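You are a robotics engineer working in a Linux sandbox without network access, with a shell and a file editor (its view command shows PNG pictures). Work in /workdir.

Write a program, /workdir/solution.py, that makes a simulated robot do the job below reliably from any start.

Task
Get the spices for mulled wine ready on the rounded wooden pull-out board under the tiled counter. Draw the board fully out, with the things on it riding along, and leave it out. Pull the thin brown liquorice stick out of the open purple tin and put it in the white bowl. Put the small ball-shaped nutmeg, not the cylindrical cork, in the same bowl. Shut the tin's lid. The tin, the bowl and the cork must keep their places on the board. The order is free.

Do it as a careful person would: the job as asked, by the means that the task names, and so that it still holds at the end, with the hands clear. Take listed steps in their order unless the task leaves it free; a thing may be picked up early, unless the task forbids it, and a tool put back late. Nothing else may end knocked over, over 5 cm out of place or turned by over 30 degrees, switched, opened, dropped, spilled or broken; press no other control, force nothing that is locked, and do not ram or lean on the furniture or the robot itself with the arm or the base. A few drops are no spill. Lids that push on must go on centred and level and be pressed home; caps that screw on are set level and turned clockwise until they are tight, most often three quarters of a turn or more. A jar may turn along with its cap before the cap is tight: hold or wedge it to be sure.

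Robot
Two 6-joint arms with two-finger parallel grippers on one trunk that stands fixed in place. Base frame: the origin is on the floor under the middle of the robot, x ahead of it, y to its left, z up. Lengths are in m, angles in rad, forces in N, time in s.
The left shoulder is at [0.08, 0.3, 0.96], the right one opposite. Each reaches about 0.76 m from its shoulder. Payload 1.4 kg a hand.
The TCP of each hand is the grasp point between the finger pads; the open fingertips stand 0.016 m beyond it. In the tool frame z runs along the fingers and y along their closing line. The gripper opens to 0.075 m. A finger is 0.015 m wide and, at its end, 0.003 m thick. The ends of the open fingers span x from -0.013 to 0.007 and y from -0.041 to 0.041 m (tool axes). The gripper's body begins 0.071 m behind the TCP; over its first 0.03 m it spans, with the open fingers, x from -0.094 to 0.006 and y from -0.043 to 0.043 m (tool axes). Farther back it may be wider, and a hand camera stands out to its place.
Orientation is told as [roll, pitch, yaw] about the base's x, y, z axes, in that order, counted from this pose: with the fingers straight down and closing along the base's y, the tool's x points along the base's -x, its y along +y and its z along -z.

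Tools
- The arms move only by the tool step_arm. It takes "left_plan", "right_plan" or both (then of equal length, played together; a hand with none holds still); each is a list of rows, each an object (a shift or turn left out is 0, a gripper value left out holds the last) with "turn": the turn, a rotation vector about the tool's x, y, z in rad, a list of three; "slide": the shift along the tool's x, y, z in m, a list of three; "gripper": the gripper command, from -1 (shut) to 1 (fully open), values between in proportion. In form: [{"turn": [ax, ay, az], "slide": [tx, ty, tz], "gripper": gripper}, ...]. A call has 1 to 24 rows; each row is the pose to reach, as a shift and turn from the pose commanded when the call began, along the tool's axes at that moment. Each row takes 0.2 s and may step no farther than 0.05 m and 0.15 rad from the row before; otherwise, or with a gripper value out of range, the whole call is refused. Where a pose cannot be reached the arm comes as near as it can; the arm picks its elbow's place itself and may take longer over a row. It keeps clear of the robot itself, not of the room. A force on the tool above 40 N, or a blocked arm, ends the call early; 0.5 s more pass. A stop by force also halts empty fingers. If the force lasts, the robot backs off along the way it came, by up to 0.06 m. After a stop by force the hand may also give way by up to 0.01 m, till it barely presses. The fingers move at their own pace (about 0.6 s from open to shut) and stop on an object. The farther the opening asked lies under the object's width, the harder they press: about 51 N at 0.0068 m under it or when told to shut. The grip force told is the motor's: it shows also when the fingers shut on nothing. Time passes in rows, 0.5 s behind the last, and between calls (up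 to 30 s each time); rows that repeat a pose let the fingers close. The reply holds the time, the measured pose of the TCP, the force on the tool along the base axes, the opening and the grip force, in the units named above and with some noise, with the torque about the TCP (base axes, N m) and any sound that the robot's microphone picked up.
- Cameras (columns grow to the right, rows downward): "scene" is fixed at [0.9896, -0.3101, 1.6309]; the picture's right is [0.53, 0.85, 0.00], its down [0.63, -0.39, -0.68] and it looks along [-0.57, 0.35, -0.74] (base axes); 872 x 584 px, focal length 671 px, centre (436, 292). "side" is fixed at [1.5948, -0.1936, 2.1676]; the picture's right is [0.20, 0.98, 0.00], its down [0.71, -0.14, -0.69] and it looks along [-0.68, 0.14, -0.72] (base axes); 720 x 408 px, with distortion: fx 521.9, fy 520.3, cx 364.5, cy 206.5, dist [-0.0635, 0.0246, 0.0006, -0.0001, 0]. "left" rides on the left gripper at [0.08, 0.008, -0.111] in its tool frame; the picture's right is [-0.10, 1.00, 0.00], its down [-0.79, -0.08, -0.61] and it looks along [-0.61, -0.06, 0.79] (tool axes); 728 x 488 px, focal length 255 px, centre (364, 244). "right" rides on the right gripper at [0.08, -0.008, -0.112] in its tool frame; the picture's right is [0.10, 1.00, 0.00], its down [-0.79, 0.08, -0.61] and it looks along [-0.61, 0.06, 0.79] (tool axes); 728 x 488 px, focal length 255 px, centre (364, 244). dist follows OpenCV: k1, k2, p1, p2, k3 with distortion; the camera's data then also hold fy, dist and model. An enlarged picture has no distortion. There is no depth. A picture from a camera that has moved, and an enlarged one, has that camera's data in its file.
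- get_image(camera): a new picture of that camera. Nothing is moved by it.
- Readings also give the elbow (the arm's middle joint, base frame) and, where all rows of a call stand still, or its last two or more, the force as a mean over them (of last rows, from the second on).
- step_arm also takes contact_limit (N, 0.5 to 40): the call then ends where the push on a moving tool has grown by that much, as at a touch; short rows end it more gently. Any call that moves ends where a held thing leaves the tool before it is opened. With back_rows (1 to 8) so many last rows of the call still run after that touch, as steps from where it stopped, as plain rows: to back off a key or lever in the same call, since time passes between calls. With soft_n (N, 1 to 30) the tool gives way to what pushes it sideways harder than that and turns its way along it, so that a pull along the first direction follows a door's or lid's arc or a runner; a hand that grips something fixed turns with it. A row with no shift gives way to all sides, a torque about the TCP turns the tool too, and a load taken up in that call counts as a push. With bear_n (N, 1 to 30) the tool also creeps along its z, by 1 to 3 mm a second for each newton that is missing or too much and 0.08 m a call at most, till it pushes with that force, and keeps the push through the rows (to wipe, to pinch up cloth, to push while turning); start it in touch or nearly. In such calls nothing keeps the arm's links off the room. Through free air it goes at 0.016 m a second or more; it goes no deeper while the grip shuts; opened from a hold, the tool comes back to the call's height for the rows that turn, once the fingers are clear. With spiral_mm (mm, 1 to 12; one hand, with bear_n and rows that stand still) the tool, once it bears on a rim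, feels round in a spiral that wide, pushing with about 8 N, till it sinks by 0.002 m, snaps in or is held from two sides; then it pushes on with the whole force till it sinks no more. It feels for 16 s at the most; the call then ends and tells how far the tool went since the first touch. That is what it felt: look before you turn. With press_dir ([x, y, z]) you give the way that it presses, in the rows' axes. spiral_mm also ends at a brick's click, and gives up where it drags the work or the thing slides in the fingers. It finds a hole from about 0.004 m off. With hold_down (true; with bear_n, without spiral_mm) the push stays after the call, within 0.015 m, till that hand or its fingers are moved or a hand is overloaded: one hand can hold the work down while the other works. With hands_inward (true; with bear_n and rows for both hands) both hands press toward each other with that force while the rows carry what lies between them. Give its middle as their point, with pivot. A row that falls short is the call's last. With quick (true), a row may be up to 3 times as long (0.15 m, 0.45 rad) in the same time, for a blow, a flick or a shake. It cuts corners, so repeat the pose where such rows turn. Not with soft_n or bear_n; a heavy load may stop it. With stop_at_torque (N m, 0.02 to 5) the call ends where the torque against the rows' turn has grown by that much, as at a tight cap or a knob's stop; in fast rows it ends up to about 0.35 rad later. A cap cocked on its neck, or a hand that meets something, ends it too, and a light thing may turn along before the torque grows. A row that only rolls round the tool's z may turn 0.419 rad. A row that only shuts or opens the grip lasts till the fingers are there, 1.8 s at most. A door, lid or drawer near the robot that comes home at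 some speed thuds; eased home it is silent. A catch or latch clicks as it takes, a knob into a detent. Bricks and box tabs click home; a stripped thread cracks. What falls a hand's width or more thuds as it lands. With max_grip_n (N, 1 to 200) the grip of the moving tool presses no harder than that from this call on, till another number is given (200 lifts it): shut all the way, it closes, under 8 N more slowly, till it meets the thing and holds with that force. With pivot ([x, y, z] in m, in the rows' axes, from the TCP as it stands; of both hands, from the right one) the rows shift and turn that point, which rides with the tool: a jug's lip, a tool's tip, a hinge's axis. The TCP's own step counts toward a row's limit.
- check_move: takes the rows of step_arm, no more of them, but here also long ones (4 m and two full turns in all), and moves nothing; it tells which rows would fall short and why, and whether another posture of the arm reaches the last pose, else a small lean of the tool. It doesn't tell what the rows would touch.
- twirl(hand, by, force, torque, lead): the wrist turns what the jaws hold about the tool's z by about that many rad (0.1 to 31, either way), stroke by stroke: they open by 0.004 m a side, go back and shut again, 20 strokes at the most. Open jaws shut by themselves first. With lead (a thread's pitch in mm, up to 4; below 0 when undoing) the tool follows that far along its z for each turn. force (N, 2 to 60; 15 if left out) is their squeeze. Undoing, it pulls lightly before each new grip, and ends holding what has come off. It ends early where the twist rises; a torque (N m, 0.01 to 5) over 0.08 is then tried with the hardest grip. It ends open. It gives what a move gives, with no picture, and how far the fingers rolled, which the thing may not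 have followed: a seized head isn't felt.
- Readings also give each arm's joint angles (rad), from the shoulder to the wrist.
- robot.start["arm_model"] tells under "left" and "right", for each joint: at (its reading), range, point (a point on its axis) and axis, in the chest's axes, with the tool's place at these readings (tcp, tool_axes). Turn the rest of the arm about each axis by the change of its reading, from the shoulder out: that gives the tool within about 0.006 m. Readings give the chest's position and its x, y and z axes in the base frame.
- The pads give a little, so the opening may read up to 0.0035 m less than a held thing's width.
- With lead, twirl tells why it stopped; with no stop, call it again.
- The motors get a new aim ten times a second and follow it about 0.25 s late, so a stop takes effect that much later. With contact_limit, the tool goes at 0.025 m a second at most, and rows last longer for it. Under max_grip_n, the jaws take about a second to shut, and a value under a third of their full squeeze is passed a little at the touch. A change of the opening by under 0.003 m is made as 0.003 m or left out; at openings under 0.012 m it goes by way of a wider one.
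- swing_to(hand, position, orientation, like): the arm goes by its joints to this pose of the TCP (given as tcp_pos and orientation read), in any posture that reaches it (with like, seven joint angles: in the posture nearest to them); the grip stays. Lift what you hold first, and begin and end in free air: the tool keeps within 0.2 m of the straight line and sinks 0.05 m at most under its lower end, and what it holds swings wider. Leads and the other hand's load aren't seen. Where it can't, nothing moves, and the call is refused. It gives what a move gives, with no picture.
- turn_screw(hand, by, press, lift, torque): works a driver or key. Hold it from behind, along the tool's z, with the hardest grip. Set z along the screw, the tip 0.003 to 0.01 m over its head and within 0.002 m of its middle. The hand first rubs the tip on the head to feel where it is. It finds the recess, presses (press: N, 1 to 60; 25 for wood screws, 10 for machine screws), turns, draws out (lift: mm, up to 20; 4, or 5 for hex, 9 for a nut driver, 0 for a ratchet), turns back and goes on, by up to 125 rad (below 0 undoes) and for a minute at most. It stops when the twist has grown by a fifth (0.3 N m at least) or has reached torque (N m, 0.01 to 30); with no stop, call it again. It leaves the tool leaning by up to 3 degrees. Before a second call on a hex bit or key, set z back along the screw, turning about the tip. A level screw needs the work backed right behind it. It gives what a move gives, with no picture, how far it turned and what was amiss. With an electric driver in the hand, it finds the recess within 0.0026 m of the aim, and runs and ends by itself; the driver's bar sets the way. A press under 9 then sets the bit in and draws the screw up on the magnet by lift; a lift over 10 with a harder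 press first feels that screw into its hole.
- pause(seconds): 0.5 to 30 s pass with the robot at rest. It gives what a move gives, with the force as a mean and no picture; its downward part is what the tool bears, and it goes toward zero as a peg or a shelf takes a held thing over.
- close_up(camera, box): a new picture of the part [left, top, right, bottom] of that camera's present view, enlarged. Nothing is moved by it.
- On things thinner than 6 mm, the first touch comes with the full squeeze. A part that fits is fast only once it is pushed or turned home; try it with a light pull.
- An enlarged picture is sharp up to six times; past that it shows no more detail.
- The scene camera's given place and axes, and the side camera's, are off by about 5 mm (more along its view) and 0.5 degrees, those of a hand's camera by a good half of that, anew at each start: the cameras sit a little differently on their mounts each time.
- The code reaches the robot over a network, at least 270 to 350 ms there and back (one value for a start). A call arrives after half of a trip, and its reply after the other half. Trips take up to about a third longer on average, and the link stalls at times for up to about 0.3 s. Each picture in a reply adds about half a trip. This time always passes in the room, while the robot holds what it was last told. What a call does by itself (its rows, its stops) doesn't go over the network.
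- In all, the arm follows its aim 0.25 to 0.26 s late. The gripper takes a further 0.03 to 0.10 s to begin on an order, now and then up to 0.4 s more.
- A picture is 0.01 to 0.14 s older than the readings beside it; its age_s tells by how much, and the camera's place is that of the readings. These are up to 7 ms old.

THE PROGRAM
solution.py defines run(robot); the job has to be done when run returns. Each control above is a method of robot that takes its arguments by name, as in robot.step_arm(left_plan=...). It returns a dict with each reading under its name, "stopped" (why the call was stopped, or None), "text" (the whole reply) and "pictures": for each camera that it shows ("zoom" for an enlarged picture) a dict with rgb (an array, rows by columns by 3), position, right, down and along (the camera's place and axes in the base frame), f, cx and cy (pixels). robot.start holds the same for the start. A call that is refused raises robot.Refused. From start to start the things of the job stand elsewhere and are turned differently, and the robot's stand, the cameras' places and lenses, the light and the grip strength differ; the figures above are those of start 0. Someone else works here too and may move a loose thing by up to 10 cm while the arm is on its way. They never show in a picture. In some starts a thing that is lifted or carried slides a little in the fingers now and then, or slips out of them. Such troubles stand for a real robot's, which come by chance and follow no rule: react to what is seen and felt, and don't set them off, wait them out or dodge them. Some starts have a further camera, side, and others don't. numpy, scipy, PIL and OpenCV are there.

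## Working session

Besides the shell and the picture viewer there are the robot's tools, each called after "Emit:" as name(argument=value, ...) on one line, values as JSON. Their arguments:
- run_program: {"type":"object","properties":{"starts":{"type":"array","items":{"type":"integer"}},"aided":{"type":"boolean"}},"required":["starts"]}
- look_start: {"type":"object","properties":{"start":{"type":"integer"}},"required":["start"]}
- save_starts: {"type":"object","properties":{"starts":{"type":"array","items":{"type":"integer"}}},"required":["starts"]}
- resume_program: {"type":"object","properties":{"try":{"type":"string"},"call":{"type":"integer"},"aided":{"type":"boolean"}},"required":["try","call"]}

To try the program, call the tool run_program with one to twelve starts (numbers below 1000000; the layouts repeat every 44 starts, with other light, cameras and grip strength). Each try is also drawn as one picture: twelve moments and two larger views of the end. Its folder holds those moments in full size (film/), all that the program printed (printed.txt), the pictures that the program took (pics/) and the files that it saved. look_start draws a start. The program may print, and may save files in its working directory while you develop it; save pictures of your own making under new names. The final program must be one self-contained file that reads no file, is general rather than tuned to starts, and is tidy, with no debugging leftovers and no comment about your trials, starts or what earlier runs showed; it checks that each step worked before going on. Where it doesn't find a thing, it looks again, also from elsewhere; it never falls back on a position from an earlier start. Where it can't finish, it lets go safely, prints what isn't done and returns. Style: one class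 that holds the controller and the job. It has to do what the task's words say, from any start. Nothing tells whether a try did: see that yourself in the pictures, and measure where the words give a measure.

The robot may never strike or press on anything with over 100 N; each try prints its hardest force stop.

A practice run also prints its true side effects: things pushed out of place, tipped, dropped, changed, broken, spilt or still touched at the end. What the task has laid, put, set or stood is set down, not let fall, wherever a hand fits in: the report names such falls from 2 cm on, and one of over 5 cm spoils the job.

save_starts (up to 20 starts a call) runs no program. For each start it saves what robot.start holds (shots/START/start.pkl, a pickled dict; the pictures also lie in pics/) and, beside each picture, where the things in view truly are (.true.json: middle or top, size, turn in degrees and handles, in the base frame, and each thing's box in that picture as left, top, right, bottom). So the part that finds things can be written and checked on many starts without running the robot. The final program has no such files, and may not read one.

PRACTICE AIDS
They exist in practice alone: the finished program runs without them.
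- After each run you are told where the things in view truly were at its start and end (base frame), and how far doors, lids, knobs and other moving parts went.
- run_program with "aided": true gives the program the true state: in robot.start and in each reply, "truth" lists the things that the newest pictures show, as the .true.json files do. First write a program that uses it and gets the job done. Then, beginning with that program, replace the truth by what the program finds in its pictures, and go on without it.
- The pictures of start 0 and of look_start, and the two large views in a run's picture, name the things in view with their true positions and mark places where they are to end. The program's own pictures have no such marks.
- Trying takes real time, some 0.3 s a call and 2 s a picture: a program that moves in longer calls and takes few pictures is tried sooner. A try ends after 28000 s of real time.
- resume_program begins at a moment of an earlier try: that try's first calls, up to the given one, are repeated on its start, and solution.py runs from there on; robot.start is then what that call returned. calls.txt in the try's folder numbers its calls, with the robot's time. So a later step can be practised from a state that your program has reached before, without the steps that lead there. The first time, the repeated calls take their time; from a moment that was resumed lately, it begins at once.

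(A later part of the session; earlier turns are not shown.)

```bash
cd /workdir; sed -n 1,420p dev/n/job.py
```

```text
"""Gets the spices for mulled wine ready on the pull-out board.

The scene camera places models of the counter, the board, the tin and the bowl. Each hand's camera is matched
to the same models, which tells how the arm's joints differ from their readings. All grips and paths are then
chosen by reach and by clearance from these models. Poses are 4 x 4 matrices; lengths are in m, angles in rad.
"""
import cv2
import numpy as np
from numpy.linalg import inv, norm
from scipy.ndimage import map_coordinates
from scipy.spatial import ConvexHull
from scipy.spatial.transform import Rotation

X, Y, Z = np.eye(3)
HANDS = ("right", "left")
JOINTS = [0, 1, 3, 4, 5, 6]
PARKED = np.array([-0.55, -0.1, 1.9, 1.1, 1.57, 0.0])
ELBOW_STRAIGHT, ELBOW_BENT = 0.28, 0.8
JOINT_RESERVE = np.array([0.04, 0.04, 0.16, 0.04, 0.15, 0.04])
JOINT_DOUBT = np.r_[np.radians([1.2, 1.5, 1.5, 3, 2, 2]), 0.008, 0.008, 0.004]
JOINT_PLAY = np.r_[np.radians([0.15, 0.15, 0.15, 0.4, 0.4, 0.5]), 0, 0, 0]

# Sections through the hand, in tool axes: z, least x, greatest x, and the thickness or the half width.
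FINGER = [(0.016, -0.003, 0.004, 0.004), (-0.015, -0.025, 0.006, 0.0086), (-0.052, -0.049, 0.006, 0.024),
          (-0.071, -0.092, 0.006, 0.024)]
HAND_BLOCKS = [[(-0.071, -0.094, 0.006, 0.044), (-0.105, -0.094, 0.006, 0.044)],
               [(-0.105, -0.074, -0.014, 0.03), (-0.19, -0.074, -0.014, 0.03)],
               [(-0.106, -0.014, 0.065, 0.01), (-0.126, -0.014, 0.065, 0.01)],
               [(-0.1, 0.065, 0.1, 0.022), (-0.135, 0.065, 0.1, 0.022)]]
LINK_RADIUS, FULLY_OPEN = 0.05, 0.075

# The furniture and the vessels. Their frames lie in the board's top, with x toward the board's front.
BOARD_TOP, BOARD_THICKNESS, BOARD_FRONT = 0.8, 0.028, np.array([0.277, 0.315])
BOARD_OUT = 0.18
COUNTER_HEIGHTS = (0.05, 0.1)
TIN_HALF, TIN_HEIGHT, TIN_FLOOR = np.array([0.055, 0.07]), 0.064, 0.004
HINGE, LID_THICKNESS, LID_OPEN = np.array([0.056, 0, 0.066]), 0.004, np.radians(110)
CLASP = np.array([[-0.066, -0.009, 0.002], [-0.066, 0.009, 0.002]])
BOWL_PROFILE = [(0.035, 0), (0.048, 0.012), (0.064, 0.03), (0.071, 0.046), (0.075, 0.061)]
BOWL_RADIUS, BOWL_HEIGHT, BOWL_DEPTH = 0.073, 0.061, 0.057

# The loose things as capsules along their frame's x: half length and radius; then the opening that takes them.
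CAPSULES = {"stick": (0.0375, 0.005), "nutmeg": (0.001, 0.0105), "cork": (0.011, 0.0115)}
OPENINGS = {"stick": 0.026, "nutmeg": 0.046}
TILTS = np.radians([0, 7, 14, 21, 28, 34, 39, 43, 46, 48, 50, 57])

PURPLE, GREY, WOOD, WHITE = range(4)
HUES = {"tin": PURPLE, "bowl": WHITE, "board": WOOD, "counter": WHITE}
# The ways in which a surface may outshine a brown thing on it, as weights of log red, green and blue.
BACKDROPS = {"tin": [(2.5, -9, 7)], "bowl": [(0, 0, 2.5)], "board": [(4.5, 0, 0), (1.5, 6, -7.5)]}
# The evidence that a thing needs on each surface, and how much less will do where it is known to lie.
NEEDED = {"stick": {"tin": 0.35, "bowl": 0.3, "board": 0.48}, "nutmeg": {"tin": 0.52, "bowl": 0.3, "board": 0.45},
          "cork": {"board": 0.35}}
KNOWN = 0.13


def pose(place=(0, 0, 0), axes=np.eye(3)):
    place = np.asarray(place, float)
    frame = np.zeros(np.broadcast_shapes(place.shape[:-1], axes.shape[:-2]) + (4, 4))
    frame[..., :3, :3], frame[..., :3, 3], frame[..., 3, 3] = axes, place, 1
    return frame


def turn(axis, angle):
    vector = np.asarray(angle, float)[..., None] * axis
    return pose(axes=Rotation.from_rotvec(vector.reshape(-1, 3)).as_matrix().reshape(vector.shape + (3,)))


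def turn_vector(frame):
    return Rotation.from_matrix(frame[..., :3, :3].reshape(-1, 3, 3)).as_rotvec().reshape(frame.shape[:-2] + (3,))


def pointing(heading, tilt, lean=0.0):
    """Tool axes with the fingers tilted from straight down toward a heading, the camera behind them."""
    return turn(Z, heading) @ turn(Y, np.pi - np.asarray(tilt)) @ turn(X, lean)


def apply(frame, points):
    return points @ frame[..., :3, :3].swapaxes(-1, -2) + frame[..., None, :3, 3]


def unit(vector):
    return vector / (norm(vector, axis=-1, keepdims=True) + 1e-12)


def least_step(slopes, miss):
    """The damped least-squares step that makes up for a miss."""
    return np.linalg.solve(slopes @ slopes.swapaxes(-1, -2) + 1e-4 * np.eye(6), slopes @ miss[..., None])[..., 0]


def strain(joints):
    """How near an arm is to a stretched elbow or a straight wrist, where its friction reads as a large force."""
    return np.maximum(ELBOW_BENT - joints[..., 2], 0) + np.maximum(0.4 - np.sin(joints[..., 4]), 0)


def grid(*values):
    """All combinations of the values, one to a row."""
    return np.stack(np.meshgrid(*values, indexing="ij"), -1).reshape(-1, len(values)).astype(float)


def lathe(profile, count=36):
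    """Points on the rings (radius, height) of a round thing."""
    angle = np.linspace(0, 2 * np.pi, count, endpoint=False)
    return np.vstack([np.c_[r * np.cos(angle), r * np.sin(angle), np.full(count, z)] for r, z in profile])


def rounded_box(half, heights, radius=0.0065):
    corners = grid((-1, 1), (-1, 1), heights) * np.append(half - radius, 1)
    return (corners[:, None] + lathe([(radius, 0)], 8)).reshape(-1, 3)


def swell(points, radius):
    """Points round a ball at each of these points."""
    return (points[:, None] + radius * lathe([(0.6, -0.8), (1, 0), (0.6, 0.8)], 8)).reshape(-1, 3)


def box_distance(points, centre, half):
    beyond = np.abs(points - centre) - half
    return norm(np.maximum(beyond, 0), axis=-1) + np.minimum(beyond.max(-1), 0)


def hull_distance(points, corners):
    """At least how far points are from a convex part."""
    planes = np.unique(ConvexHull(corners).equations.round(6), axis=0)
    return np.maximum.reduce([points @ plane[:3] + plane[3] for plane in planes])


def border(half, height):
    """Points round a level rectangle."""
    share = np.linspace(-1, 1, 15)
    return np.vstack([grid(share, (-1, 1), [1]), grid((-1, 1), share, [1])]) * [*half, height]


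def skin(corners, spacing):
    """Points all over a block that is given by its eight corners."""
    corners = corners.reshape(2, 2, 2, 3)
    for axis in range(3):
        length = norm(np.diff(corners, axis=axis), axis=-1).max()
        share = np.linspace(0, 1, int(length / spacing) + 2)
        corners = np.moveaxis(np.tensordot(np.c_[1 - share, share], corners, (1, axis)), 0, axis)
    outer = np.ones(corners.shape[:3], bool)
    outer[1:-1, 1:-1, 1:-1] = False
    return corners[outer]


def finger_blocks(opening):
    return [np.array([(x, side * (opening / 2 + y), z) for z, x0, x1, thick in FINGER[k:k + 2]
                      for x in (x0, x1) for y in (0, thick)]) for k in range(3) for side in (1, -1)]


def hand_blocks():
    return [np.array([(x, y, z) for z, x0, x1, half in block for x in (x0, x1) for y in (-half, half)])
            for block in HAND_BLOCKS]


def make_view(picture):
    """A picture as its camera, its log colours and a map for each hue."""
    logs = np.log(cv2.GaussianBlur(picture["rgb"].astype(np.float32), (0, 0), 0.8) + 12)
    red, green, blue = np.moveaxis(logs, -1, 0)
    purple = np.clip(np.minimum(red + blue - 2 * green, 2 * (red - green) + 0.1), -0.1, 0.6)
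    axes = np.stack([picture[key] for key in ("right", "down", "along")], 1)
    return {"frame": pose(picture["position"], axes), "f": picture["f"], "logs": logs,
            "centre": np.array([picture["cx"], picture["cy"]]) - 0.5, "clear": np.ones(red.shape, bool),
            "hues": np.stack([purple, np.minimum(blue - red, 0), np.maximum(green - blue, 0), blue / 2])}


def project(view, points):
    local = (points - view["frame"][:3, 3]) @ view["frame"][:3, :3]
    return local[..., :2] / np.maximum(local[..., 2:], 0.005) * view["f"] + view["centre"]


def sample(image, pixels, layer=None):
    where = [pixels[..., 1], pixels[..., 0]]
    if layer is not None:
        where.insert(0, np.broadcast_to(layer, pixels.shape[:-1]))
    return map_coordinates(image, where, order=0 if image.dtype == bool else 1)


def cover(view, parts, grow=0):
    """The pixels that these convex parts cover."""
    mask = np.zeros(view["clear"].shape, np.uint8)
    for part in parts:
        part = part[(part - view["frame"][:3, 3]) @ view["frame"][:3, 2] > 0.005]
        if len(part) > 2:
            cv2.fillConvexPoly(mask, cv2.convexHull(np.round(project(view, part)).astype(np.int32)), 1)
    return cv2.dilate(mask, np.ones((2 * grow + 1,) * 2, np.uint8)) > 0


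def outline(view, parts, hues, others=()):
    """Points on the outline of convex parts, their outward normals in the picture, and their hues."""
    found = []
    for k, (part, hue) in enumerate(zip(parts, hues)):
        pixels = project(view, part)
        ring = cv2.convexHull(pixels.astype(np.float32), returnPoints=False)[:, 0]
        ring = np.append(ring, ring[0])
        sides = np.diff(pixels[ring], axis=0)
        run = np.append(0, np.cumsum(norm(sides, axis=1)))
        marks = np.arange(0, run[-1], 5)
        points = np.stack([np.interp(marks, run, values) for values in part[ring].T], 1)
        normals = unit(sides[np.searchsorted(run, marks, "right") - 1, ::-1] * [1, -1])
        at = project(view, points)
        keep = ~sample(cover(view, [*parts[:k], *parts[k + 1:], *others], 2), at)
        keep &= (np.abs(at - view["centre"]) < np.array(view["clear"].shape[::-1]) / 2 + 60).all(1)
        found.append((points[keep], normals[keep], np.full(keep.sum(), hue)))
    return [np.concatenate(column) for column in zip(*found)]


def contrast(view, pixels, normals, hues, reach):
    """By how much the hue drops across these edge points, and which of them are in sight."""
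    inner, outer = pixels - reach * normals, pixels + reach * normals
    seen = sample(view["clear"], inner) & sample(view["clear"], outer)
    return (sample(view["hues"], inner, hues) - sample(view["hues"], outer, hues)) * seen, seen


class Job:
    """The controller of both arms, and the job."""

    def __init__(self, robot):
        self.robot, self.state = robot, robot.start
        self.random = np.random.default_rng(0)
        self.chest = pose(self.state["chest position"], np.transpose(self.state["chest axes"]))
        self.fixed_cameras = [name for name in ("scene", "side") if name in robot.start["pictures"]]
        self.camera_shift = {name: np.zeros(3) for name in robot.start["pictures"]}
        self.error = {hand: np.zeros(9) for hand in HANDS}
        self.doubt = {hand: np.diag(JOINT_DOUBT ** 2) for hand in HANDS}
        self.frames = {}
        self.places = {}
        self.things = {}
        self.whereabouts = {"stick": "tin", "nutmeg": "board", "cork": "board"}
        self.lifted = set()
        self.relays = {"stick": 0, "nutmeg": 0}
        self.lid = LID_OPEN
        self.drawn = None
        self.held = None
        self.working = None

    # Kinematics

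    def joints(self, hand):
        return np.array(self.state[hand + "_joint angles"])[JOINTS]

    def opening(self, hand):
        return self.state[hand + "_gripper_width"]

    def chain(self, hand, joints, corrected=True):
        """The tool's pose, and a point on each joint's axis with that axis."""
        model, error = self.robot.start["arm_model"][hand], self.error[hand] * corrected
        frame = np.broadcast_to(pose(error[6:]) @ self.chest, joints.shape[:-1] + (4, 4))
        points, axes = [], []
        for k, index in enumerate(JOINTS):
            point, axis = np.array(model["point"][index]), unit(np.array(model["axis"][index]))
            points.append(frame[..., :3, :3] @ point + frame[..., :3, 3])
            axes.append(frame[..., :3, :3] @ axis)
            frame = frame @ pose(point) @ turn(axis, joints[..., k] + error[k] - model["at"][index]) @ pose(-point)
        return frame @ pose(model["tcp"], np.transpose(model["tool_axes"])), np.stack(points, -2), np.stack(axes, -2)

    def tool(self, hand):
        return self.chain(hand, self.joints(hand))[0]

    def base(self, hand):
        return self.chain(hand, PARKED)[1][0]

    def limits(self, hand):
        low, high = np.array(self.robot.start["arm_model"][hand]["range"])[JOINTS].T
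        low[2] = ELBOW_STRAIGHT
        return low, high

    def solve(self, hand, tools, guess):
        """The joint angles that come nearest to tool poses, and what they have to spare (below 0: out of reach)."""
        low, high = self.limits(hand)
        joints = np.broadcast_to(guess, tools.shape[:-2] + (6,))
        for _ in range(16):
            tool, points, axes = self.chain(hand, joints)
            miss = np.concatenate([(tools - tool)[..., :3, 3], 0.2 * turn_vector(tools @ tool.swapaxes(-1, -2))], -1)
            if np.abs(miss).max() < 1e-4:
                break
            slopes = np.concatenate([np.cross(axes, tool[..., None, :3, 3] - points), 0.2 * axes], -1)
            step = least_step(slopes, miss)
            stuck = np.where(step < 0, joints <= low, joints >= high)
            step = least_step(slopes * ~stuck[..., None], miss)
            joints = np.clip(joints + step / np.maximum(2 * np.abs(step).max(-1, keepdims=True), 1), low, high)
        slack = (np.minimum(joints - low, high - joints) - JOINT_RESERVE).min(-1)
        return joints, np.where(norm(miss, axis=-1) < 1e-3, slack, -1)

    # The models of the room and of the arms

    def lid_frame(self):
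        return self.frames["tin"] @ pose(HINGE) @ turn(Y, self.lid) @ pose(-TIN_HALF[0] * X)

    def parts(self, *names):
        """The convex parts of those named things that have been found; an open lid comes last."""
        board = lathe([(1, 0), (1, -BOARD_THICKNESS)], 72) * np.append(BOARD_FRONT, 1)
        height = TIN_HEIGHT if self.lid else HINGE[2] + LID_THICKNESS
        shapes = {"tin": rounded_box(TIN_HALF, (0, height)), "bowl": lathe(BOWL_PROFILE),
                  "board": np.vstack([board[board[:, 0] >= 0], board[board[:, 0] >= 0] * [0, 1, 1] - 0.15 * X]),
                  "counter": grid((-0.3, 0), np.linspace(-0.5, 0.5, 11), COUNTER_HEIGHTS)}
        parts = [apply(self.frames[name], shapes[name]) for name in names if name in self.frames]
        if "tin" in names and "tin" in self.frames and self.lid:
            parts.append(apply(self.lid_frame(), rounded_box(TIN_HALF, (0, LID_THICKNESS))))
        return parts

    def arm_parts(self, hand):
        tool, points, _ = self.chain(hand, self.joints(hand))
        links = [swell(points[k:k + 2], LINK_RADIUS) for k in range(1, 5)]
        return [apply(tool, block) for block in finger_blocks(self.opening(hand)) + hand_blocks()], links

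    def inside_edge(self, points):
        """How far points lie within the board's edge, seen from above."""
        local = apply(inv(self.frames["board"]), points)[..., :2]
        return (1 - norm(np.maximum(local, [0, -np.inf]) / BOARD_FRONT, axis=-1)) * BOARD_FRONT.mean()

    def thing_distance(self, name, points):
        half, radius = CAPSULES[name]
        return box_distance(apply(inv(self.things[name]), points), 0, half * X) - radius

    def distance(self, points):
        """How far points are from the nearest obstacle."""
        tin, bowl, counter = (apply(inv(self.frames[name]), points) for name in ("tin", "bowl", "counter"))
        lid = apply(inv(self.lid_frame()), points)
        across, above = norm(bowl[..., :2], axis=-1), bowl[..., 2] - BOWL_HEIGHT
        gaps = [np.maximum(box_distance(tin, 0, [*TIN_HALF + 0.002, TIN_HEIGHT]),
                           -box_distance(tin, (TIN_FLOOR + 1) * Z, [*TIN_HALF - 0.002, 1])),
                box_distance(lid, LID_THICKNESS / 2 * Z, [*TIN_HALF, LID_THICKNESS / 2]),
                np.where(above > 0, np.hypot(across - BOWL_RADIUS, above),
                         np.abs(np.hypot(across / BOWL_RADIUS, above / BOWL_DEPTH) - 1) * 0.065) - 0.003,
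                np.maximum(-self.inside_edge(points), np.abs(tin[..., 2] + BOARD_THICKNESS / 2) - BOARD_THICKNESS / 2),
                box_distance(counter, [-1, 0, -1], [1, 2, 1 + COUNTER_HEIGHTS[1]]),
                box_distance(points - self.chest[:3, 3], [0, 0, -0.5], [0.14, 0.44, 0.425])]
        return np.min(gaps + [self.thing_distance(name, points) for name in self.things], axis=0)

    def rims(self):
        """Points on the edges that may poke into the hand, and their radii."""
        rims = [(apply(self.frames["tin"], border(TIN_HALF, TIN_HEIGHT - 0.001)), 0.001),
                (apply(self.lid_frame(), np.vstack([border(TIN_HALF, LID_THICKNESS / 2), CLASP])), LID_THICKNESS / 2),
                (apply(self.frames["bowl"], lathe([(BOWL_RADIUS, BOWL_HEIGHT - 0.002)], 40)), 0.003)]
        rims += [(apply(frame, self.spine(name)), CAPSULES[name][1]) for name, frame in self.things.items()]
        return np.vstack([points for points, _ in rims]), np.hstack([[radius] * len(points) for points, radius in rims])

    def clearance(self, hand, joints, opening, touching=False):
        """How far the arm stays from all obstacles. When touching, the fingertips and their load don't count."""
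        blocks = (finger_blocks(opening) + hand_blocks())[2 * touching:]
        tool, pivots, _ = self.chain(hand, joints)
        rims, radii = self.rims()
        rims, share = apply(inv(tool), rims), np.linspace(0.3, 1, 6)[:, None]
        elbow, wrist, knuckle = np.split(pivots[..., 2:5, :], 3, -2)
        forearm = np.concatenate([elbow + share * (wrist - elbow), knuckle], -2)
        gaps = [self.distance(apply(tool, np.vstack([skin(block, 0.04) for block in blocks]))),
                self.distance(forearm) - LINK_RADIUS, *(hull_distance(rims, block) - radii for block in blocks)]
        if self.held and not touching:
            name, grasp = self.held
            gaps.append(self.distance(apply(tool @ grasp, self.spine(name))) - CAPSULES[name][1])
        return np.min([gap.min(-1) for gap in gaps], axis=0)

    @staticmethod
    def spine(name):
        return np.outer(np.linspace(-1, 1, 9), CAPSULES[name][0] * X)

    def rest_height(self, name, where, frames):
        """The height of a thing's middle when it lies there."""
        half, radius = CAPSULES[name]
        if where == "bowl":
            ends = apply(inv(self.frames["bowl"]) @ frames, self.spine(name))
            across = np.minimum(norm(ends[..., :2], axis=-1).max(-1) / (BOWL_RADIUS - 0.003 - radius), 1)
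            return BOARD_TOP + BOWL_HEIGHT - (BOWL_DEPTH - 0.003 - radius) * np.sqrt(1 - across ** 2)
        if where == "tin":
            return BOARD_TOP + radius + (TIN_FLOOR if self.lid > 0.5 else HINGE[2] + LID_THICKNESS)
        return BOARD_TOP + radius + half * (name == "cork")

    # Planning

    def choose(self, hand, routes, bonus, opening, enough=0.015, touching=True):
        """The best of these routes (rows of tool poses): its merit, its index and its joint angles."""
        best, order = (-np.inf, None, None), np.argsort(-bonus, kind="stable")
        for start in range(0, len(order), 150):
            some = order[start:start + 150]
            if best[0] > bonus[some[0]] + enough:
                break
            joints, slack = self.solve(hand, routes[some, 0], np.array([0.3, 0.6, 1.6, 0.3, 1.4, 0]))
            some, joints = some[slack > 0], joints[slack > 0]
            if len(some):
                joints, slack = self.solve(hand, routes[some], joints[:, None])
                reached = slack.min(1) > 0
                some, joints, slack = some[reached], joints[reached], slack.min(1)[reached]
            if len(some):
                gap = self.clearance(hand, joints, opening, touching).min(1)
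                merit = bonus[some] + np.minimum(gap, enough) + 3 * np.minimum(gap - 0.006, 0)
                merit -= 0.015 * np.maximum(0.15 - slack, 0) + 1.5 * enough * strain(joints).max(1)
                merit[gap <= 0] = -np.inf
                k = np.argmax(merit)
                best = max(best, (merit[k], some[k], joints[k]), key=lambda choice: choice[0])
        return best

    @staticmethod
    def from_above(tools, lift):
        """Routes down to these poses, a little aslant along the fingers."""
        upward = Z - 0.25 * tools[:, None, :3, 2] * [1, 1, 0]
        return pose(upward * lift * np.array([[1], [0.6], [0.3], [0]])) @ tools[:, None]

    def plan_grasp(self, hand, name, frame, where):
        """The merit of the best way down to a thing, and that route."""
        if name == "stick":
            headings, leans, along = np.add.outer([0, np.pi], [-0.25, 0, 0.25]).ravel(), range(-3, 4), range(-2, 3)
        else:
            headings, leans, along = np.arange(24) * np.pi / 12, range(-1, 2), [0]
        heading, tilt, lean, along = (grid(headings, TILTS, leans, along) * [1, 1, 0.14, 0.01]).T
        tools = frame @ pose(np.outer(along, X)) @ pointing(heading, tilt, lean) @ pose([0.002, 0, -0.008])
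        tips = apply(tools, np.vstack(finger_blocks(OPENINGS[name])[:2]))[..., 2].min(1)
        tools[:, 2, 3] += frame[2, 3] - CAPSULES[name][1] - tips
        bonus = -0.008 * np.abs(tilt - 0.35) - 0.016 * np.abs(lean) - 0.1 * np.abs(along)
        bonus -= 0.012 * np.abs(np.sin(heading)) * (name == "stick")
        routes = self.from_above(tools, 0.08 if where == "tin" else 0.06)
        merit, k, _ = self.choose(hand, routes, bonus, OPENINGS[name])
        return merit, None if k is None else routes[k]

    def set_downs(self, name, frame, tool, where, spots):
        """Ways to set a thing down at these spots: its frames there, the tool's routes, and how plain each is."""
        pitches = (-0.2, 0, 0.2) if name == "stick" else np.linspace(-0.6, 0.6, 7)
        index, yaw, pitch = grid(range(len(spots)), np.linspace(-np.pi, np.pi, 24, endpoint=False), pitches).T
        level = pose(spots[index.astype(int)]) @ turn(Z, yaw)
        frames = level @ pose(axes=frame[:3, :3])
```

```bash
cd /workdir; sed -n 420,800p dev/n/job.py
```

```text
        frames = level @ pose(axes=frame[:3, :3])
        frames[:, 2, 3] = self.rest_height(name, where, frames)
        level[:, 2, 3] = frames[:, 2, 3] + 0.004 + CAPSULES[name][0] * np.abs(pitch)
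        tools = level @ turn(tool[:3, 1], pitch) @ pose(-frame[:3, 3]) @ tool
        bonus = -0.001 * np.abs(yaw) - (0.025 if name == "stick" else 0.003) * np.abs(pitch)
        return frames, self.from_above(tools, 0.06), bonus

    def plan_into_bowl(self, hand, name, frame, tool):
        centre = self.frames["bowl"][:3, 3]
        spots = centre + np.vstack([0 * X, lathe([(0.018, 0)], 8)])
        frames, routes, bonus = self.set_downs(name, frame, tool, "bowl", spots)
        bonus -= 0.1 * norm((frames[:, :3, 3] - centre)[:, :2], axis=1)
        for other in set(self.things) - {name}:
            gap = self.thing_distance(other, apply(frames, self.spine(name))).min(1) - CAPSULES[name][1]
            bonus += np.minimum(gap - 0.006, 0)
        merit, k, _ = self.choose(hand, routes, bonus, 2 * CAPSULES[name][1] + 0.012)
        return (merit, None, None) if k is None else (merit, routes[k], frames[k])

    def prospect(self, hand, name, frame, where):
        """The merit of a hand's grip on a thing, and whether that hand can bring it on to the bowl."""
        merit, route = self.plan_grasp(hand, name, frame, where)
        return merit, route is not None and self.plan_into_bowl(hand, name, frame, route[-1])[0] > 0.003

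    def plan_relay(self, hand, name, frame, tool):
        """A free spot on the board where this hand can set a thing down, best one that suits the other hand."""
        spots = apply(self.frames["board"], grid(np.arange(-0.12, 0.26, 0.02), np.arange(-0.28, 0.28, 0.02), [0.025]))
        other, urge = HANDS[hand == "right"], 0.012 * (1 + self.relays[name])
        reach = norm((spots - self.base(hand))[:, :2], axis=1)
        spots = spots[(self.distance(spots) > 0.024) & (self.inside_edge(spots) > 0.035) & (reach < 0.68)]
        spots = spots[box_distance(apply(inv(self.frames["tin"]), spots), 0, [*TIN_HALF, 1]) > 0]
        spots = spots[norm(spots - self.frames["bowl"][:3, 3], axis=1) > BOWL_RADIUS + 0.02]
        frames, routes, bonus = self.set_downs(name, frame, tool, "board", spots)
        spines = apply(frames, self.spine(name))
        bonus += 0.3 * np.minimum(self.inside_edge(spines).min(1) - 0.05, 0)
        bonus += np.minimum(self.distance(spines + 0.015 * Z).min(1) - 0.02, 0)
        bonus -= np.interp(norm((frames[:, :3, 3] - self.base(other))[:, :2], axis=1), (0.5, 0.68), (0, 0.8 * urge))
        best = (-np.inf, None, None)
        for _ in range(8):
            merit, k, _ = self.choose(hand, routes, bonus, OPENINGS[name], 0.02)
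            if k is None or merit < best[0]:
                break
            lid, self.lid = self.lid, 0.0
            onward, direct = self.prospect(other, name, frames[k], "board")
            self.lid = lid
            merit += np.clip(onward - 0.01, -urge, 0) if direct else -urge
            best = max(best, (merit, routes[k], frames[k]), key=lambda choice: choice[0])
            far = norm(apply(frames, self.spine(name)) - spines[k], axis=-1).max(1) > 0.04
            frames, routes, bonus, spines = frames[far], routes[far], bonus[far], spines[far]
        return best

    # Motion

    def strides(self, hand, paths):
        """The length of each step along paths of joint angles, in which turns and the joints' own ways count."""
        tools = self.chain(hand, paths)[0]
        steps = inv(tools[..., :-1, :, :]) @ tools[..., 1:, :, :]
        return np.maximum.reduce([norm(steps[..., :3, 3], axis=-1), 0.25 * norm(turn_vector(steps), axis=-1),
                                  0.25 * np.abs(np.diff(paths, axis=-2)).max(-1)])

    def subdivide(self, hand, path, pace):
        """The way from the arm's present joint angles along a path, in even steps no longer than pace."""
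        def resample(joints, run, count):
            return np.stack([np.interp(np.linspace(0, run[-1], count + 1), run, angles) for angles in joints.T], 1)

        path = np.vstack([self.joints(hand), path])
        path = resample(path, np.arange(len(path)), 8 * len(path) + 24)
        run = np.append(0, np.cumsum(self.strides(hand, path)))
        return resample(path, run, int(run[-1] / pace) + 1)

    def play(self, hand, path, pace):
        """Moves the arm along a path in short stretches, each of which makes up for the lag of the one before.

        It goes on after a stop that the arm's strain accounts for.
        """
        path, stops = self.subdivide(hand, path, pace)[1:], 0
        while len(path):
            count = int(np.ceil(len(path) / np.ceil(len(path) / 8)))
            tools = self.chain(hand, self.subdivide(hand, path[:count], pace)[:25], False)[0]
            moves = inv(tools[0]) @ tools[1:]
            self.step(hand, [{"slide": move[:3, 3].tolist(), "turn": turn_vector(move).tolist()} for move in moves])
            if self.state["stopped"]:
                stops += 1
                if stops > 2 or strain(self.joints(hand)) < 0.1:
                    raise RuntimeError(f"the {hand} arm was stopped: {self.state['stopped']}")
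                count = np.argmin(norm(path[:count] - self.joints(hand), axis=1))
            path = path[count:]

    def step(self, hand, rows, **options):
        self.state = self.robot.step_arm(**{hand + "_plan": rows}, **options)

    def grip(self, hand, opening, force=200):
        for _ in range(3):
            self.step(hand, [{"gripper": 2 * opening / FULLY_OPEN - 1}], max_grip_n=force)
            if not self.state["stopped"]:
                return
        raise RuntimeError(f"the {hand} fingers were stopped: {self.state['stopped']}")

    def slide(self, hand, *tools, pace=0.012):
        """Moves the tool through these poses in straight lines."""
        path = [self.tool(hand)]
        for tool in tools:
            move = inv(path[-1]) @ tool
            share = np.linspace(0, 1, int(norm(move[:3, 3]) / 0.02) + 2)[1:]
            path.extend(path[-1] @ pose(np.outer(share, move[:3, 3])) @ turn(turn_vector(move), share))
        path = np.array(path[1:])
        joints = self.solve(hand, path, self.joints(hand))[0]
        if norm((self.chain(hand, joints)[0] - path)[:, :3, 3], axis=1).max() > 0.02:
            raise RuntimeError(f"the {hand} arm doesn't reach that far")
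        self.play(hand, joints, pace)

    def press(self, hand, force):
        """Lets the tool sink till it bears on what is under it."""
        self.step(hand, [{"slide": [0, 0, 0]}] * 10, bear_n=force, press_dir=(-self.tool(hand)[2, :3]).tolist())

    def settle(self, hand, tool, within=0.002):
        """Makes up for the arm's lag till the tool is at this pose."""
        for _ in range(3):
            miss = inv(self.tool(hand)) @ tool
            if norm(miss[:3, 3]) < within and norm(turn_vector(miss)) < 0.03:
                break
            self.slide(hand, tool)

    def creep(self, hand, start, end):
        """Takes the tool along a line in short steps, each of which makes up for the lag of the one before."""
        way = (end - start)[:3, 3]
        self.settle(hand, start, 0.003)
        for share in np.linspace(0, 1, int(norm(way) / 0.012) + 2)[1:]:
            self.slide(hand, pose(share * way) @ start)

    def travel(self, hand, goal):
        """Takes the arm to these joint angles on a short curve that keeps clear; a load stays over the board."""
        start, share = self.joints(hand), np.linspace(0, 1, 25)[:, None]
        line = start + share * (goal - start)
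        bends = np.hstack([3 * share * (1 - share) ** 2, 3 * share ** 2 * (1 - share)])
        margin = 0.045 if self.error[hand].any() else 0.06
        low, high = self.limits(hand)
        best = np.zeros((2, 6))
        for spread in (0,) + (0.4, 0.3, 0.2, 0.14, 0.1, 0.07, 0.05, 0.03) * 4:
            noise = spread * self.random.normal(size=(40 if spread else 1, 2, 6)) * [0.7, 1, 1.3, 1.5, 1, 0.7]
            tries = best + noise * (self.random.random(noise.shape) < 0.6)
            tries[0] = best
            paths = np.clip(line + bends @ tries, low, high)
            gaps = self.clearance(hand, paths, self.opening(hand))
            toll = 1 + 20 * np.maximum(1 - gaps / margin, 0) ** 2 + 500 * np.maximum(0.01 - gaps, 0) + 5 * strain(paths)
            if self.held:
                toll += 20 * np.maximum(0.04 - self.inside_edge(self.chain(hand, paths)[0][..., :3, 3]), 0)
            cost = ((toll[:, 1:] + toll[:, :-1]) * self.strides(hand, paths)).sum(1) + 0.02 * norm(tries, axis=2).sum(1)
            k = np.argmin(cost)
            best, gaps = tries[k], gaps[k]
            ends = min(gaps[0], gaps[-1])
            if gaps.min() >= margin if spread == 0 else spread == 0.03 and gaps.min() > 0.9 * min(margin, ends):
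                break
        if gaps.min() < min(0.005, ends):
            raise RuntimeError(f"no clear path for the {hand} arm")
        self.play(hand, paths[k, 1:], 0.014 if self.held else 0.028)

    def approach(self, hand, tool):
        """Brings the tool to a pose in free air, after the other arm has made room."""
        if self.working != hand:
            self.park()
        self.working = hand
        goal = self.choose(hand, tool[None, None], np.zeros(1), 0.0)[2]
        if goal is None:
            raise RuntimeError(f"the {hand} hand can't get there")
        self.travel(hand, goal[0])
        self.settle(hand, tool, 0.004)

    def park(self):
        if self.working:
            self.travel(self.working, PARKED)
        self.working = None

    # Seeing

    def align(self, view, edges, twists, spread):
        """Moves an outline along twists till it lies on the picture's edges.

        Gives the shift along each twist, its covariance, and how many points lie on an edge and are in sight.
        """
        points, normals, hues = edges
        motion = twists[:, :3] + np.cross(twists[:, 3:], points[:, None])
        stiffness, root = inv(spread), np.linalg.cholesky(spread)

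        def pixels(shifts):
            return project(view, points + np.tensordot(shifts, motion, (-1, 1)))

        shift = np.zeros(len(twists))
        for scale, reach in ((1, 14), (0.7, 12), (0.4, 9), (0.2, 6), (0.1, 4)):
            tries = np.vstack([shift, shift + scale * self.random.normal(size=(400, len(shift))) @ root.T])
            merit = np.clip(contrast(view, pixels(tries), normals, hues, reach)[0], -0.1, 0.35).sum(1)
            shift = tries[np.argmax(merit - 0.1 * (tries @ stiffness * tries).sum(1))]
        for reach in (10, 6, 4, 3, 2, 2):
            at, offsets = pixels(shift), np.arange(-2 * reach, 2 * reach + 1)
            slopes = ((pixels(shift + 1e-4 * np.eye(len(shift))) - at) * normals).sum(-1) / 1e-4
            drop, seen = contrast(view, at + offsets[:, None, None] * normals, normals, hues, 1.5 + reach / 4)
            weight, seen = np.maximum(drop, 0) ** 3, seen[2 * reach]
            peak = offsets[(weight * np.exp(-0.5 * (offsets / reach) ** 2)[:, None]).argmax(0)]
            weight *= np.abs(offsets[:, None] - peak) <= 3
            miss = offsets @ weight / (weight.sum(0) + 1e-9)
            trust = np.minimum(weight.max(0) / 0.25 ** 3, 1) * seen
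            for _ in range(5):
                pull = slopes * trust / (1 + (2 * miss / reach) ** 2) ** 2 / (3 * reach)
                firmness = pull @ slopes.T + stiffness
                change = np.linalg.solve(firmness, pull @ miss - stiffness @ shift)
                shift, miss = shift + change, miss - change @ slopes
        return shift, inv(firmness), ((np.abs(miss) < 2.5) & (trust > 0.2)).sum(), max(seen.sum(), 60)

    def edges(self, view, *names):
        parts = [(part, HUES[name]) for name in names for part in self.parts(name)]
        others = {"tin", "bowl", "counter" if "board" in names else "tin"} - set(names)
        edges = outline(view, *zip(*parts), self.parts(*others))
        if names[0] in ("board", "counter"):
            front = apply(inv(self.frames[names[0]]), edges[0])[:, 0] > (0.02 if names[0] == "board" else -0.001)
            edges = [column[front] for column in edges]
        return edges

    def fit(self, view, name, guesses, spread, least=0.45):
        """Finds where a modelled thing stands, starting from each guess; spread is in its x, y and yaw."""
        known, best = self.frames.get(name), (0, None)
        for guess in guesses:
            self.frames[name] = guess
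            twists = np.array([[*guess[:3, 0], 0, 0, 0], [*guess[:3, 1], 0, 0, 0], [*np.cross(guess[:3, 3], Z), *Z]])
            (x, y, yaw), _, hits, seen = self.align(view, self.edges(view, name), twists, np.diag(spread) ** 2)
            if hits > least * seen and hits > best[0]:
                best = (hits, guess @ pose([x, y, 0]) @ turn(Z, yaw))
        del self.frames[name]
        if best[0] or known is not None:
            self.frames[name] = best[1] if best[0] else known
        return best[0] > 0

    def seek(self, view, name):
        """Looks for a vessel round its old place, for it may have been moved."""
        guesses = self.frames[name] @ pose(np.vstack([0 * X, lathe([(0.04, 0), (0.08, 0)], 8)]))
        if name == "tin":
            guesses = (guesses[:, None] @ turn(Z, [0, -0.45, 0.45])).reshape(-1, 4, 4)
        return self.fit(view, name, guesses, (0.02, 0.02, 0.15 if name == "tin" else 0.001), 0.8)

    def picture(self, camera, around=None):
        """A view from a camera where it is believed to be; a fixed one is enlarged round the given points."""
        if camera in HANDS or around is None:
            view = make_view(self.robot.get_image(camera=camera)["pictures"][camera])
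        else:
            whole = make_view(self.robot.start["pictures"][camera])
            pixels, size = project(whole, around), whole["clear"].shape[::-1]
            low, high = np.clip([pixels.min(0) - 10, pixels.max(0) + 10], 0, size)
            half = max(*(high - low) / size, 0.2) * np.array(size) / 2
            middle = np.clip((low + high) / 2, half, size - half)
            box = [int(value) for value in (*(middle - half), *(middle + half))]
            view = make_view(self.robot.close_up(camera=camera, box=box)["pictures"]["zoom"])
        view["frame"] = view["frame"] @ pose(self.camera_shift[camera])
        if camera in HANDS:
            view["frame"] = self.tool(camera) @ inv(self.chain(camera, self.joints(camera), False)[0]) @ view["frame"]
        for hand in HANDS:
            blocks, links = self.arm_parts(hand)
            own = [*blocks[:4], np.vstack(blocks[4:7])]
            view["clear"] &= ~(cover(view, own, 3) if hand == camera else cover(view, blocks + links, 8))
        return view

    def look(self, camera, around=None):
        """A view that agrees with the models, or None. The scene camera moves the models, the others follow."""
        view = self.picture(camera, np.vstack(self.parts("tin", "bowl")) if around is None else around)
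        if camera == "scene":
            for name, yaw in (("tin", 0.05), ("bowl", 0.001)):
                if not self.fit(view, name, [self.frames[name]], (0.012, 0.012, yaw), 0.55):
                    self.seek(view, name)
            return view
        if camera in HANDS:
            before, points, axes = self.chain(camera, self.joints(camera))
            twists = -np.vstack([np.c_[np.cross(points, axes), axes], np.eye(6)[:3]])
            spread = self.doubt[camera] + np.diag(JOINT_PLAY ** 2)
        else:
            twists, spread = -np.c_[view["frame"][:3, :3].T, np.zeros((3, 3))], 0.02 ** 2 * np.eye(3)
        shift, doubt, hits, seen = self.align(view, self.edges(view, "tin", "bowl"), twists, spread)
        view["matched"] = hits > 0.55 * seen
        if view["matched"] and camera in HANDS:
            self.error[camera], self.doubt[camera] = self.error[camera] + shift, doubt
            view["frame"] = self.tool(camera) @ inv(before) @ view["frame"]
        elif view["matched"]:
            self.camera_shift[camera] += shift
            view["frame"] = view["frame"] @ pose(shift)
        return view if view["matched"] or camera in HANDS else None

    def peer(self, hand, target, side=0.0):
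        """Takes a hand's camera to where it sees a point well."""
        toward = target - self.base(hand)
        swing, tilt, away = grid(np.linspace(-1.2, 1.2, 13), np.linspace(0.3, 1.1, 9), np.linspace(0.13, 0.25, 5)).T
        axes = pointing(np.arctan2(toward[1], toward[0]) + swing, tilt)
        tools = pose(target) @ axes @ pose(-0.02 * X - np.outer(away, Z))
        bonus = -0.02 * np.abs(swing - side) - 0.02 * np.abs(tilt - 0.55) - 0.1 * away
        k = self.choose(hand, tools[:, None], bonus, self.opening(hand), 0.055, False)[1]
        if k is None:
            raise RuntimeError(f"the {hand} hand finds no place to look from")
        self.approach(hand, tools[k])

    def calibrate(self, hand):
        """Before a hand starts to work, it looks at the tin till its views match the models."""
        count = 2 if not self.error[hand].any() else int(self.working != hand)
        for side in (0.0, 0.5, -0.5, 0.25, -0.25, 0.8):
            if count:
                self.peer(hand, self.frames["tin"][:3, 3] + 0.04 * Z, side)
                count -= self.look(hand)["matched"]
        if count:
            self.park()
            self.look("scene")
            raise RuntimeError(f"the {hand} camera doesn't make out the tin")
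        if "nutmeg" not in self.things:
            self.spot("nutmeg", [hand])

    def centre_camera(self, hand):
        """Finds from the fingers in its picture how a hand's camera sits on its mount."""
        view = make_view(self.robot.start["pictures"][hand])
        tool = self.chain(hand, self.joints(hand), False)[0]
        edges = outline(view, [apply(tool, block) for block in finger_blocks(self.opening(hand))[:4]], [GREY] * 4)
        twists = -np.c_[view["frame"][:3, :3].T, np.zeros((3, 3))]
        shift, _, hits, seen = self.align(view, edges, twists, 0.003 ** 2 * np.eye(3))
        self.camera_shift[hand] = shift * (hits > 0.25 * seen)

    def surface(self, view, where, name):
        """The pixels in which the tin's floor or lid, the bowl's inside or the board could show this thing."""
        shown, _, *lid = self.parts(where, "tin")
        hiding = self.parts("tin", "bowl", "counter") if where == "board" else lid
        hiding.append(swell(apply(self.lid_frame(), CLASP), 0.008))
        top = shown[:, 2].max()
        hidden = ~cover(view, [shown[shown[:, 2] > top - 0.001]]) | cover(view, hiding)
        for other, frame in self.things.items():
            if other != name and self.whereabouts[other] == where:
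                halo = CAPSULES[other][1] * (3.5 if where == "board" else 1.3)
                hidden |= cover(view, [swell(apply(frame, self.spine(other)), halo)])
        if where == "board":
            hidden |= view["hues"][PURPLE] > 0.25
        above = view["frame"][2, 3] > top + 0.015
        return view["clear"] & (cv2.dilate(np.uint8(hidden), np.ones((5, 5))) == 0) & above

    @staticmethod
    def evidence(view, shades, surface, frames, half, radius):
        """How sharply a ball's or a rod's outline shows at each of these frames: -0.4 to 0.6, 0 where hidden."""
        ends = (np.arange(12 if radius > 0.008 else 4) + 0.5) * np.pi / (6 if radius > 0.008 else 2)
        sides = grid(np.linspace(-1, 1, int(half / 0.0025) + 2)[1:-1], (-np.pi / 2, np.pi / 2))
        along, angle = np.vstack([np.c_[np.sign(np.cos(ends)), ends], sides]).T[:, None, :, None]
        centre, axis = frames[:, None, :3, 3], frames[:, None, :3, 0]
        ray = unit(centre - view["frame"][:3, 3])
        across = unit(np.cross(axis, ray))
        lengthwise, sidewise = np.cos(angle) * np.cross(ray, across), np.sin(angle) * across
        if half > radius / 2:
            squash = np.abs((ray * axis).sum(-1, keepdims=True))
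            rim = centre + (half + radius) * along * axis + radius * (squash * lengthwise + sidewise)
        else:
            rim = centre + radius * (lengthwise + sidewise)
        pixels = np.linspace(*(project(view, rim + off * (lengthwise + sidewise)) for off in (-0.005, 0.005)), 6)
        profiles = np.array([sample(shade, pixels) for shade in shades])
        steps = profiles[:, 2:] - profiles[:, :-2] - 0.35 * np.maximum(profiles[:, -1:] - profiles[:, :1], 0)
        steps = np.clip(steps, 0, 1).max(0) * np.array([0.85, 1, 1, 0.85])[:, None, None]
        return ((steps.max(0) - 0.4) * sample(surface, pixels[[0, -2]]).all(0)).mean(1)

    def search(self, view, name, where, near=None):
        """The best evidence for a thing on one surface, or close to a frame there, and its frame."""
        half, radius = CAPSULES[name]
        if near is not None:
            spots = near[:3, 3] + grid(*[np.arange(-0.015, 0.016, 0.003)] * 2, [0])
        elif where == "board":
            spots = apply(self.frames["board"], grid(np.arange(-0.15, 0.28, 0.004), np.arange(-0.32, 0.32, 0.004), [0]))
            spots = spots[(self.inside_edge(spots) > 0) & (apply(inv(self.frames["counter"]), spots)[:, 0] > 0.02)]
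        else:
            reach = TIN_HALF - radius if where == "tin" else (0.03, 0.03)
            spots = apply(self.frames[where], grid(*(np.arange(-r, r, 0.003) for r in reach), [0]))
        shades = [view["logs"] @ np.float32(cue) for cue in BACKDROPS[where]]
        surface = self.surface(view, where, name)

        def rate(tries, half):
            frames = pose(tries[:, :3]) @ turn(Z, tries[:, 3]) @ turn(Y, np.pi / 2 * (name == "cork"))
            frames[:, 2, 3] = self.rest_height(name, where, frames)
            return self.evidence(view, shades, surface, frames, half, radius), frames

        spots = np.c_[spots, np.zeros(len(spots))]
        spots = spots[np.argsort(-rate(spots, 0.0 if name == "stick" else half)[0])[:300]]
        tries = np.vstack([spots + [0, 0, 0, k * np.pi / 20] for k in range(20 if name == "stick" else 1)])
        best = tries[np.argmax(rate(tries, half)[0])]
        for scale in (1, 1, 0.5):
            steps = scale * self.random.normal(size=(400, 4)) * [0.002 + half / 4, 0.002, 0, 0.06 * (name == "stick")]
            tries = best + steps @ turn(Z, best[3]).T
            best = tries[np.argsort(-rate(tries, half)[0])[:25]].mean(0)
```

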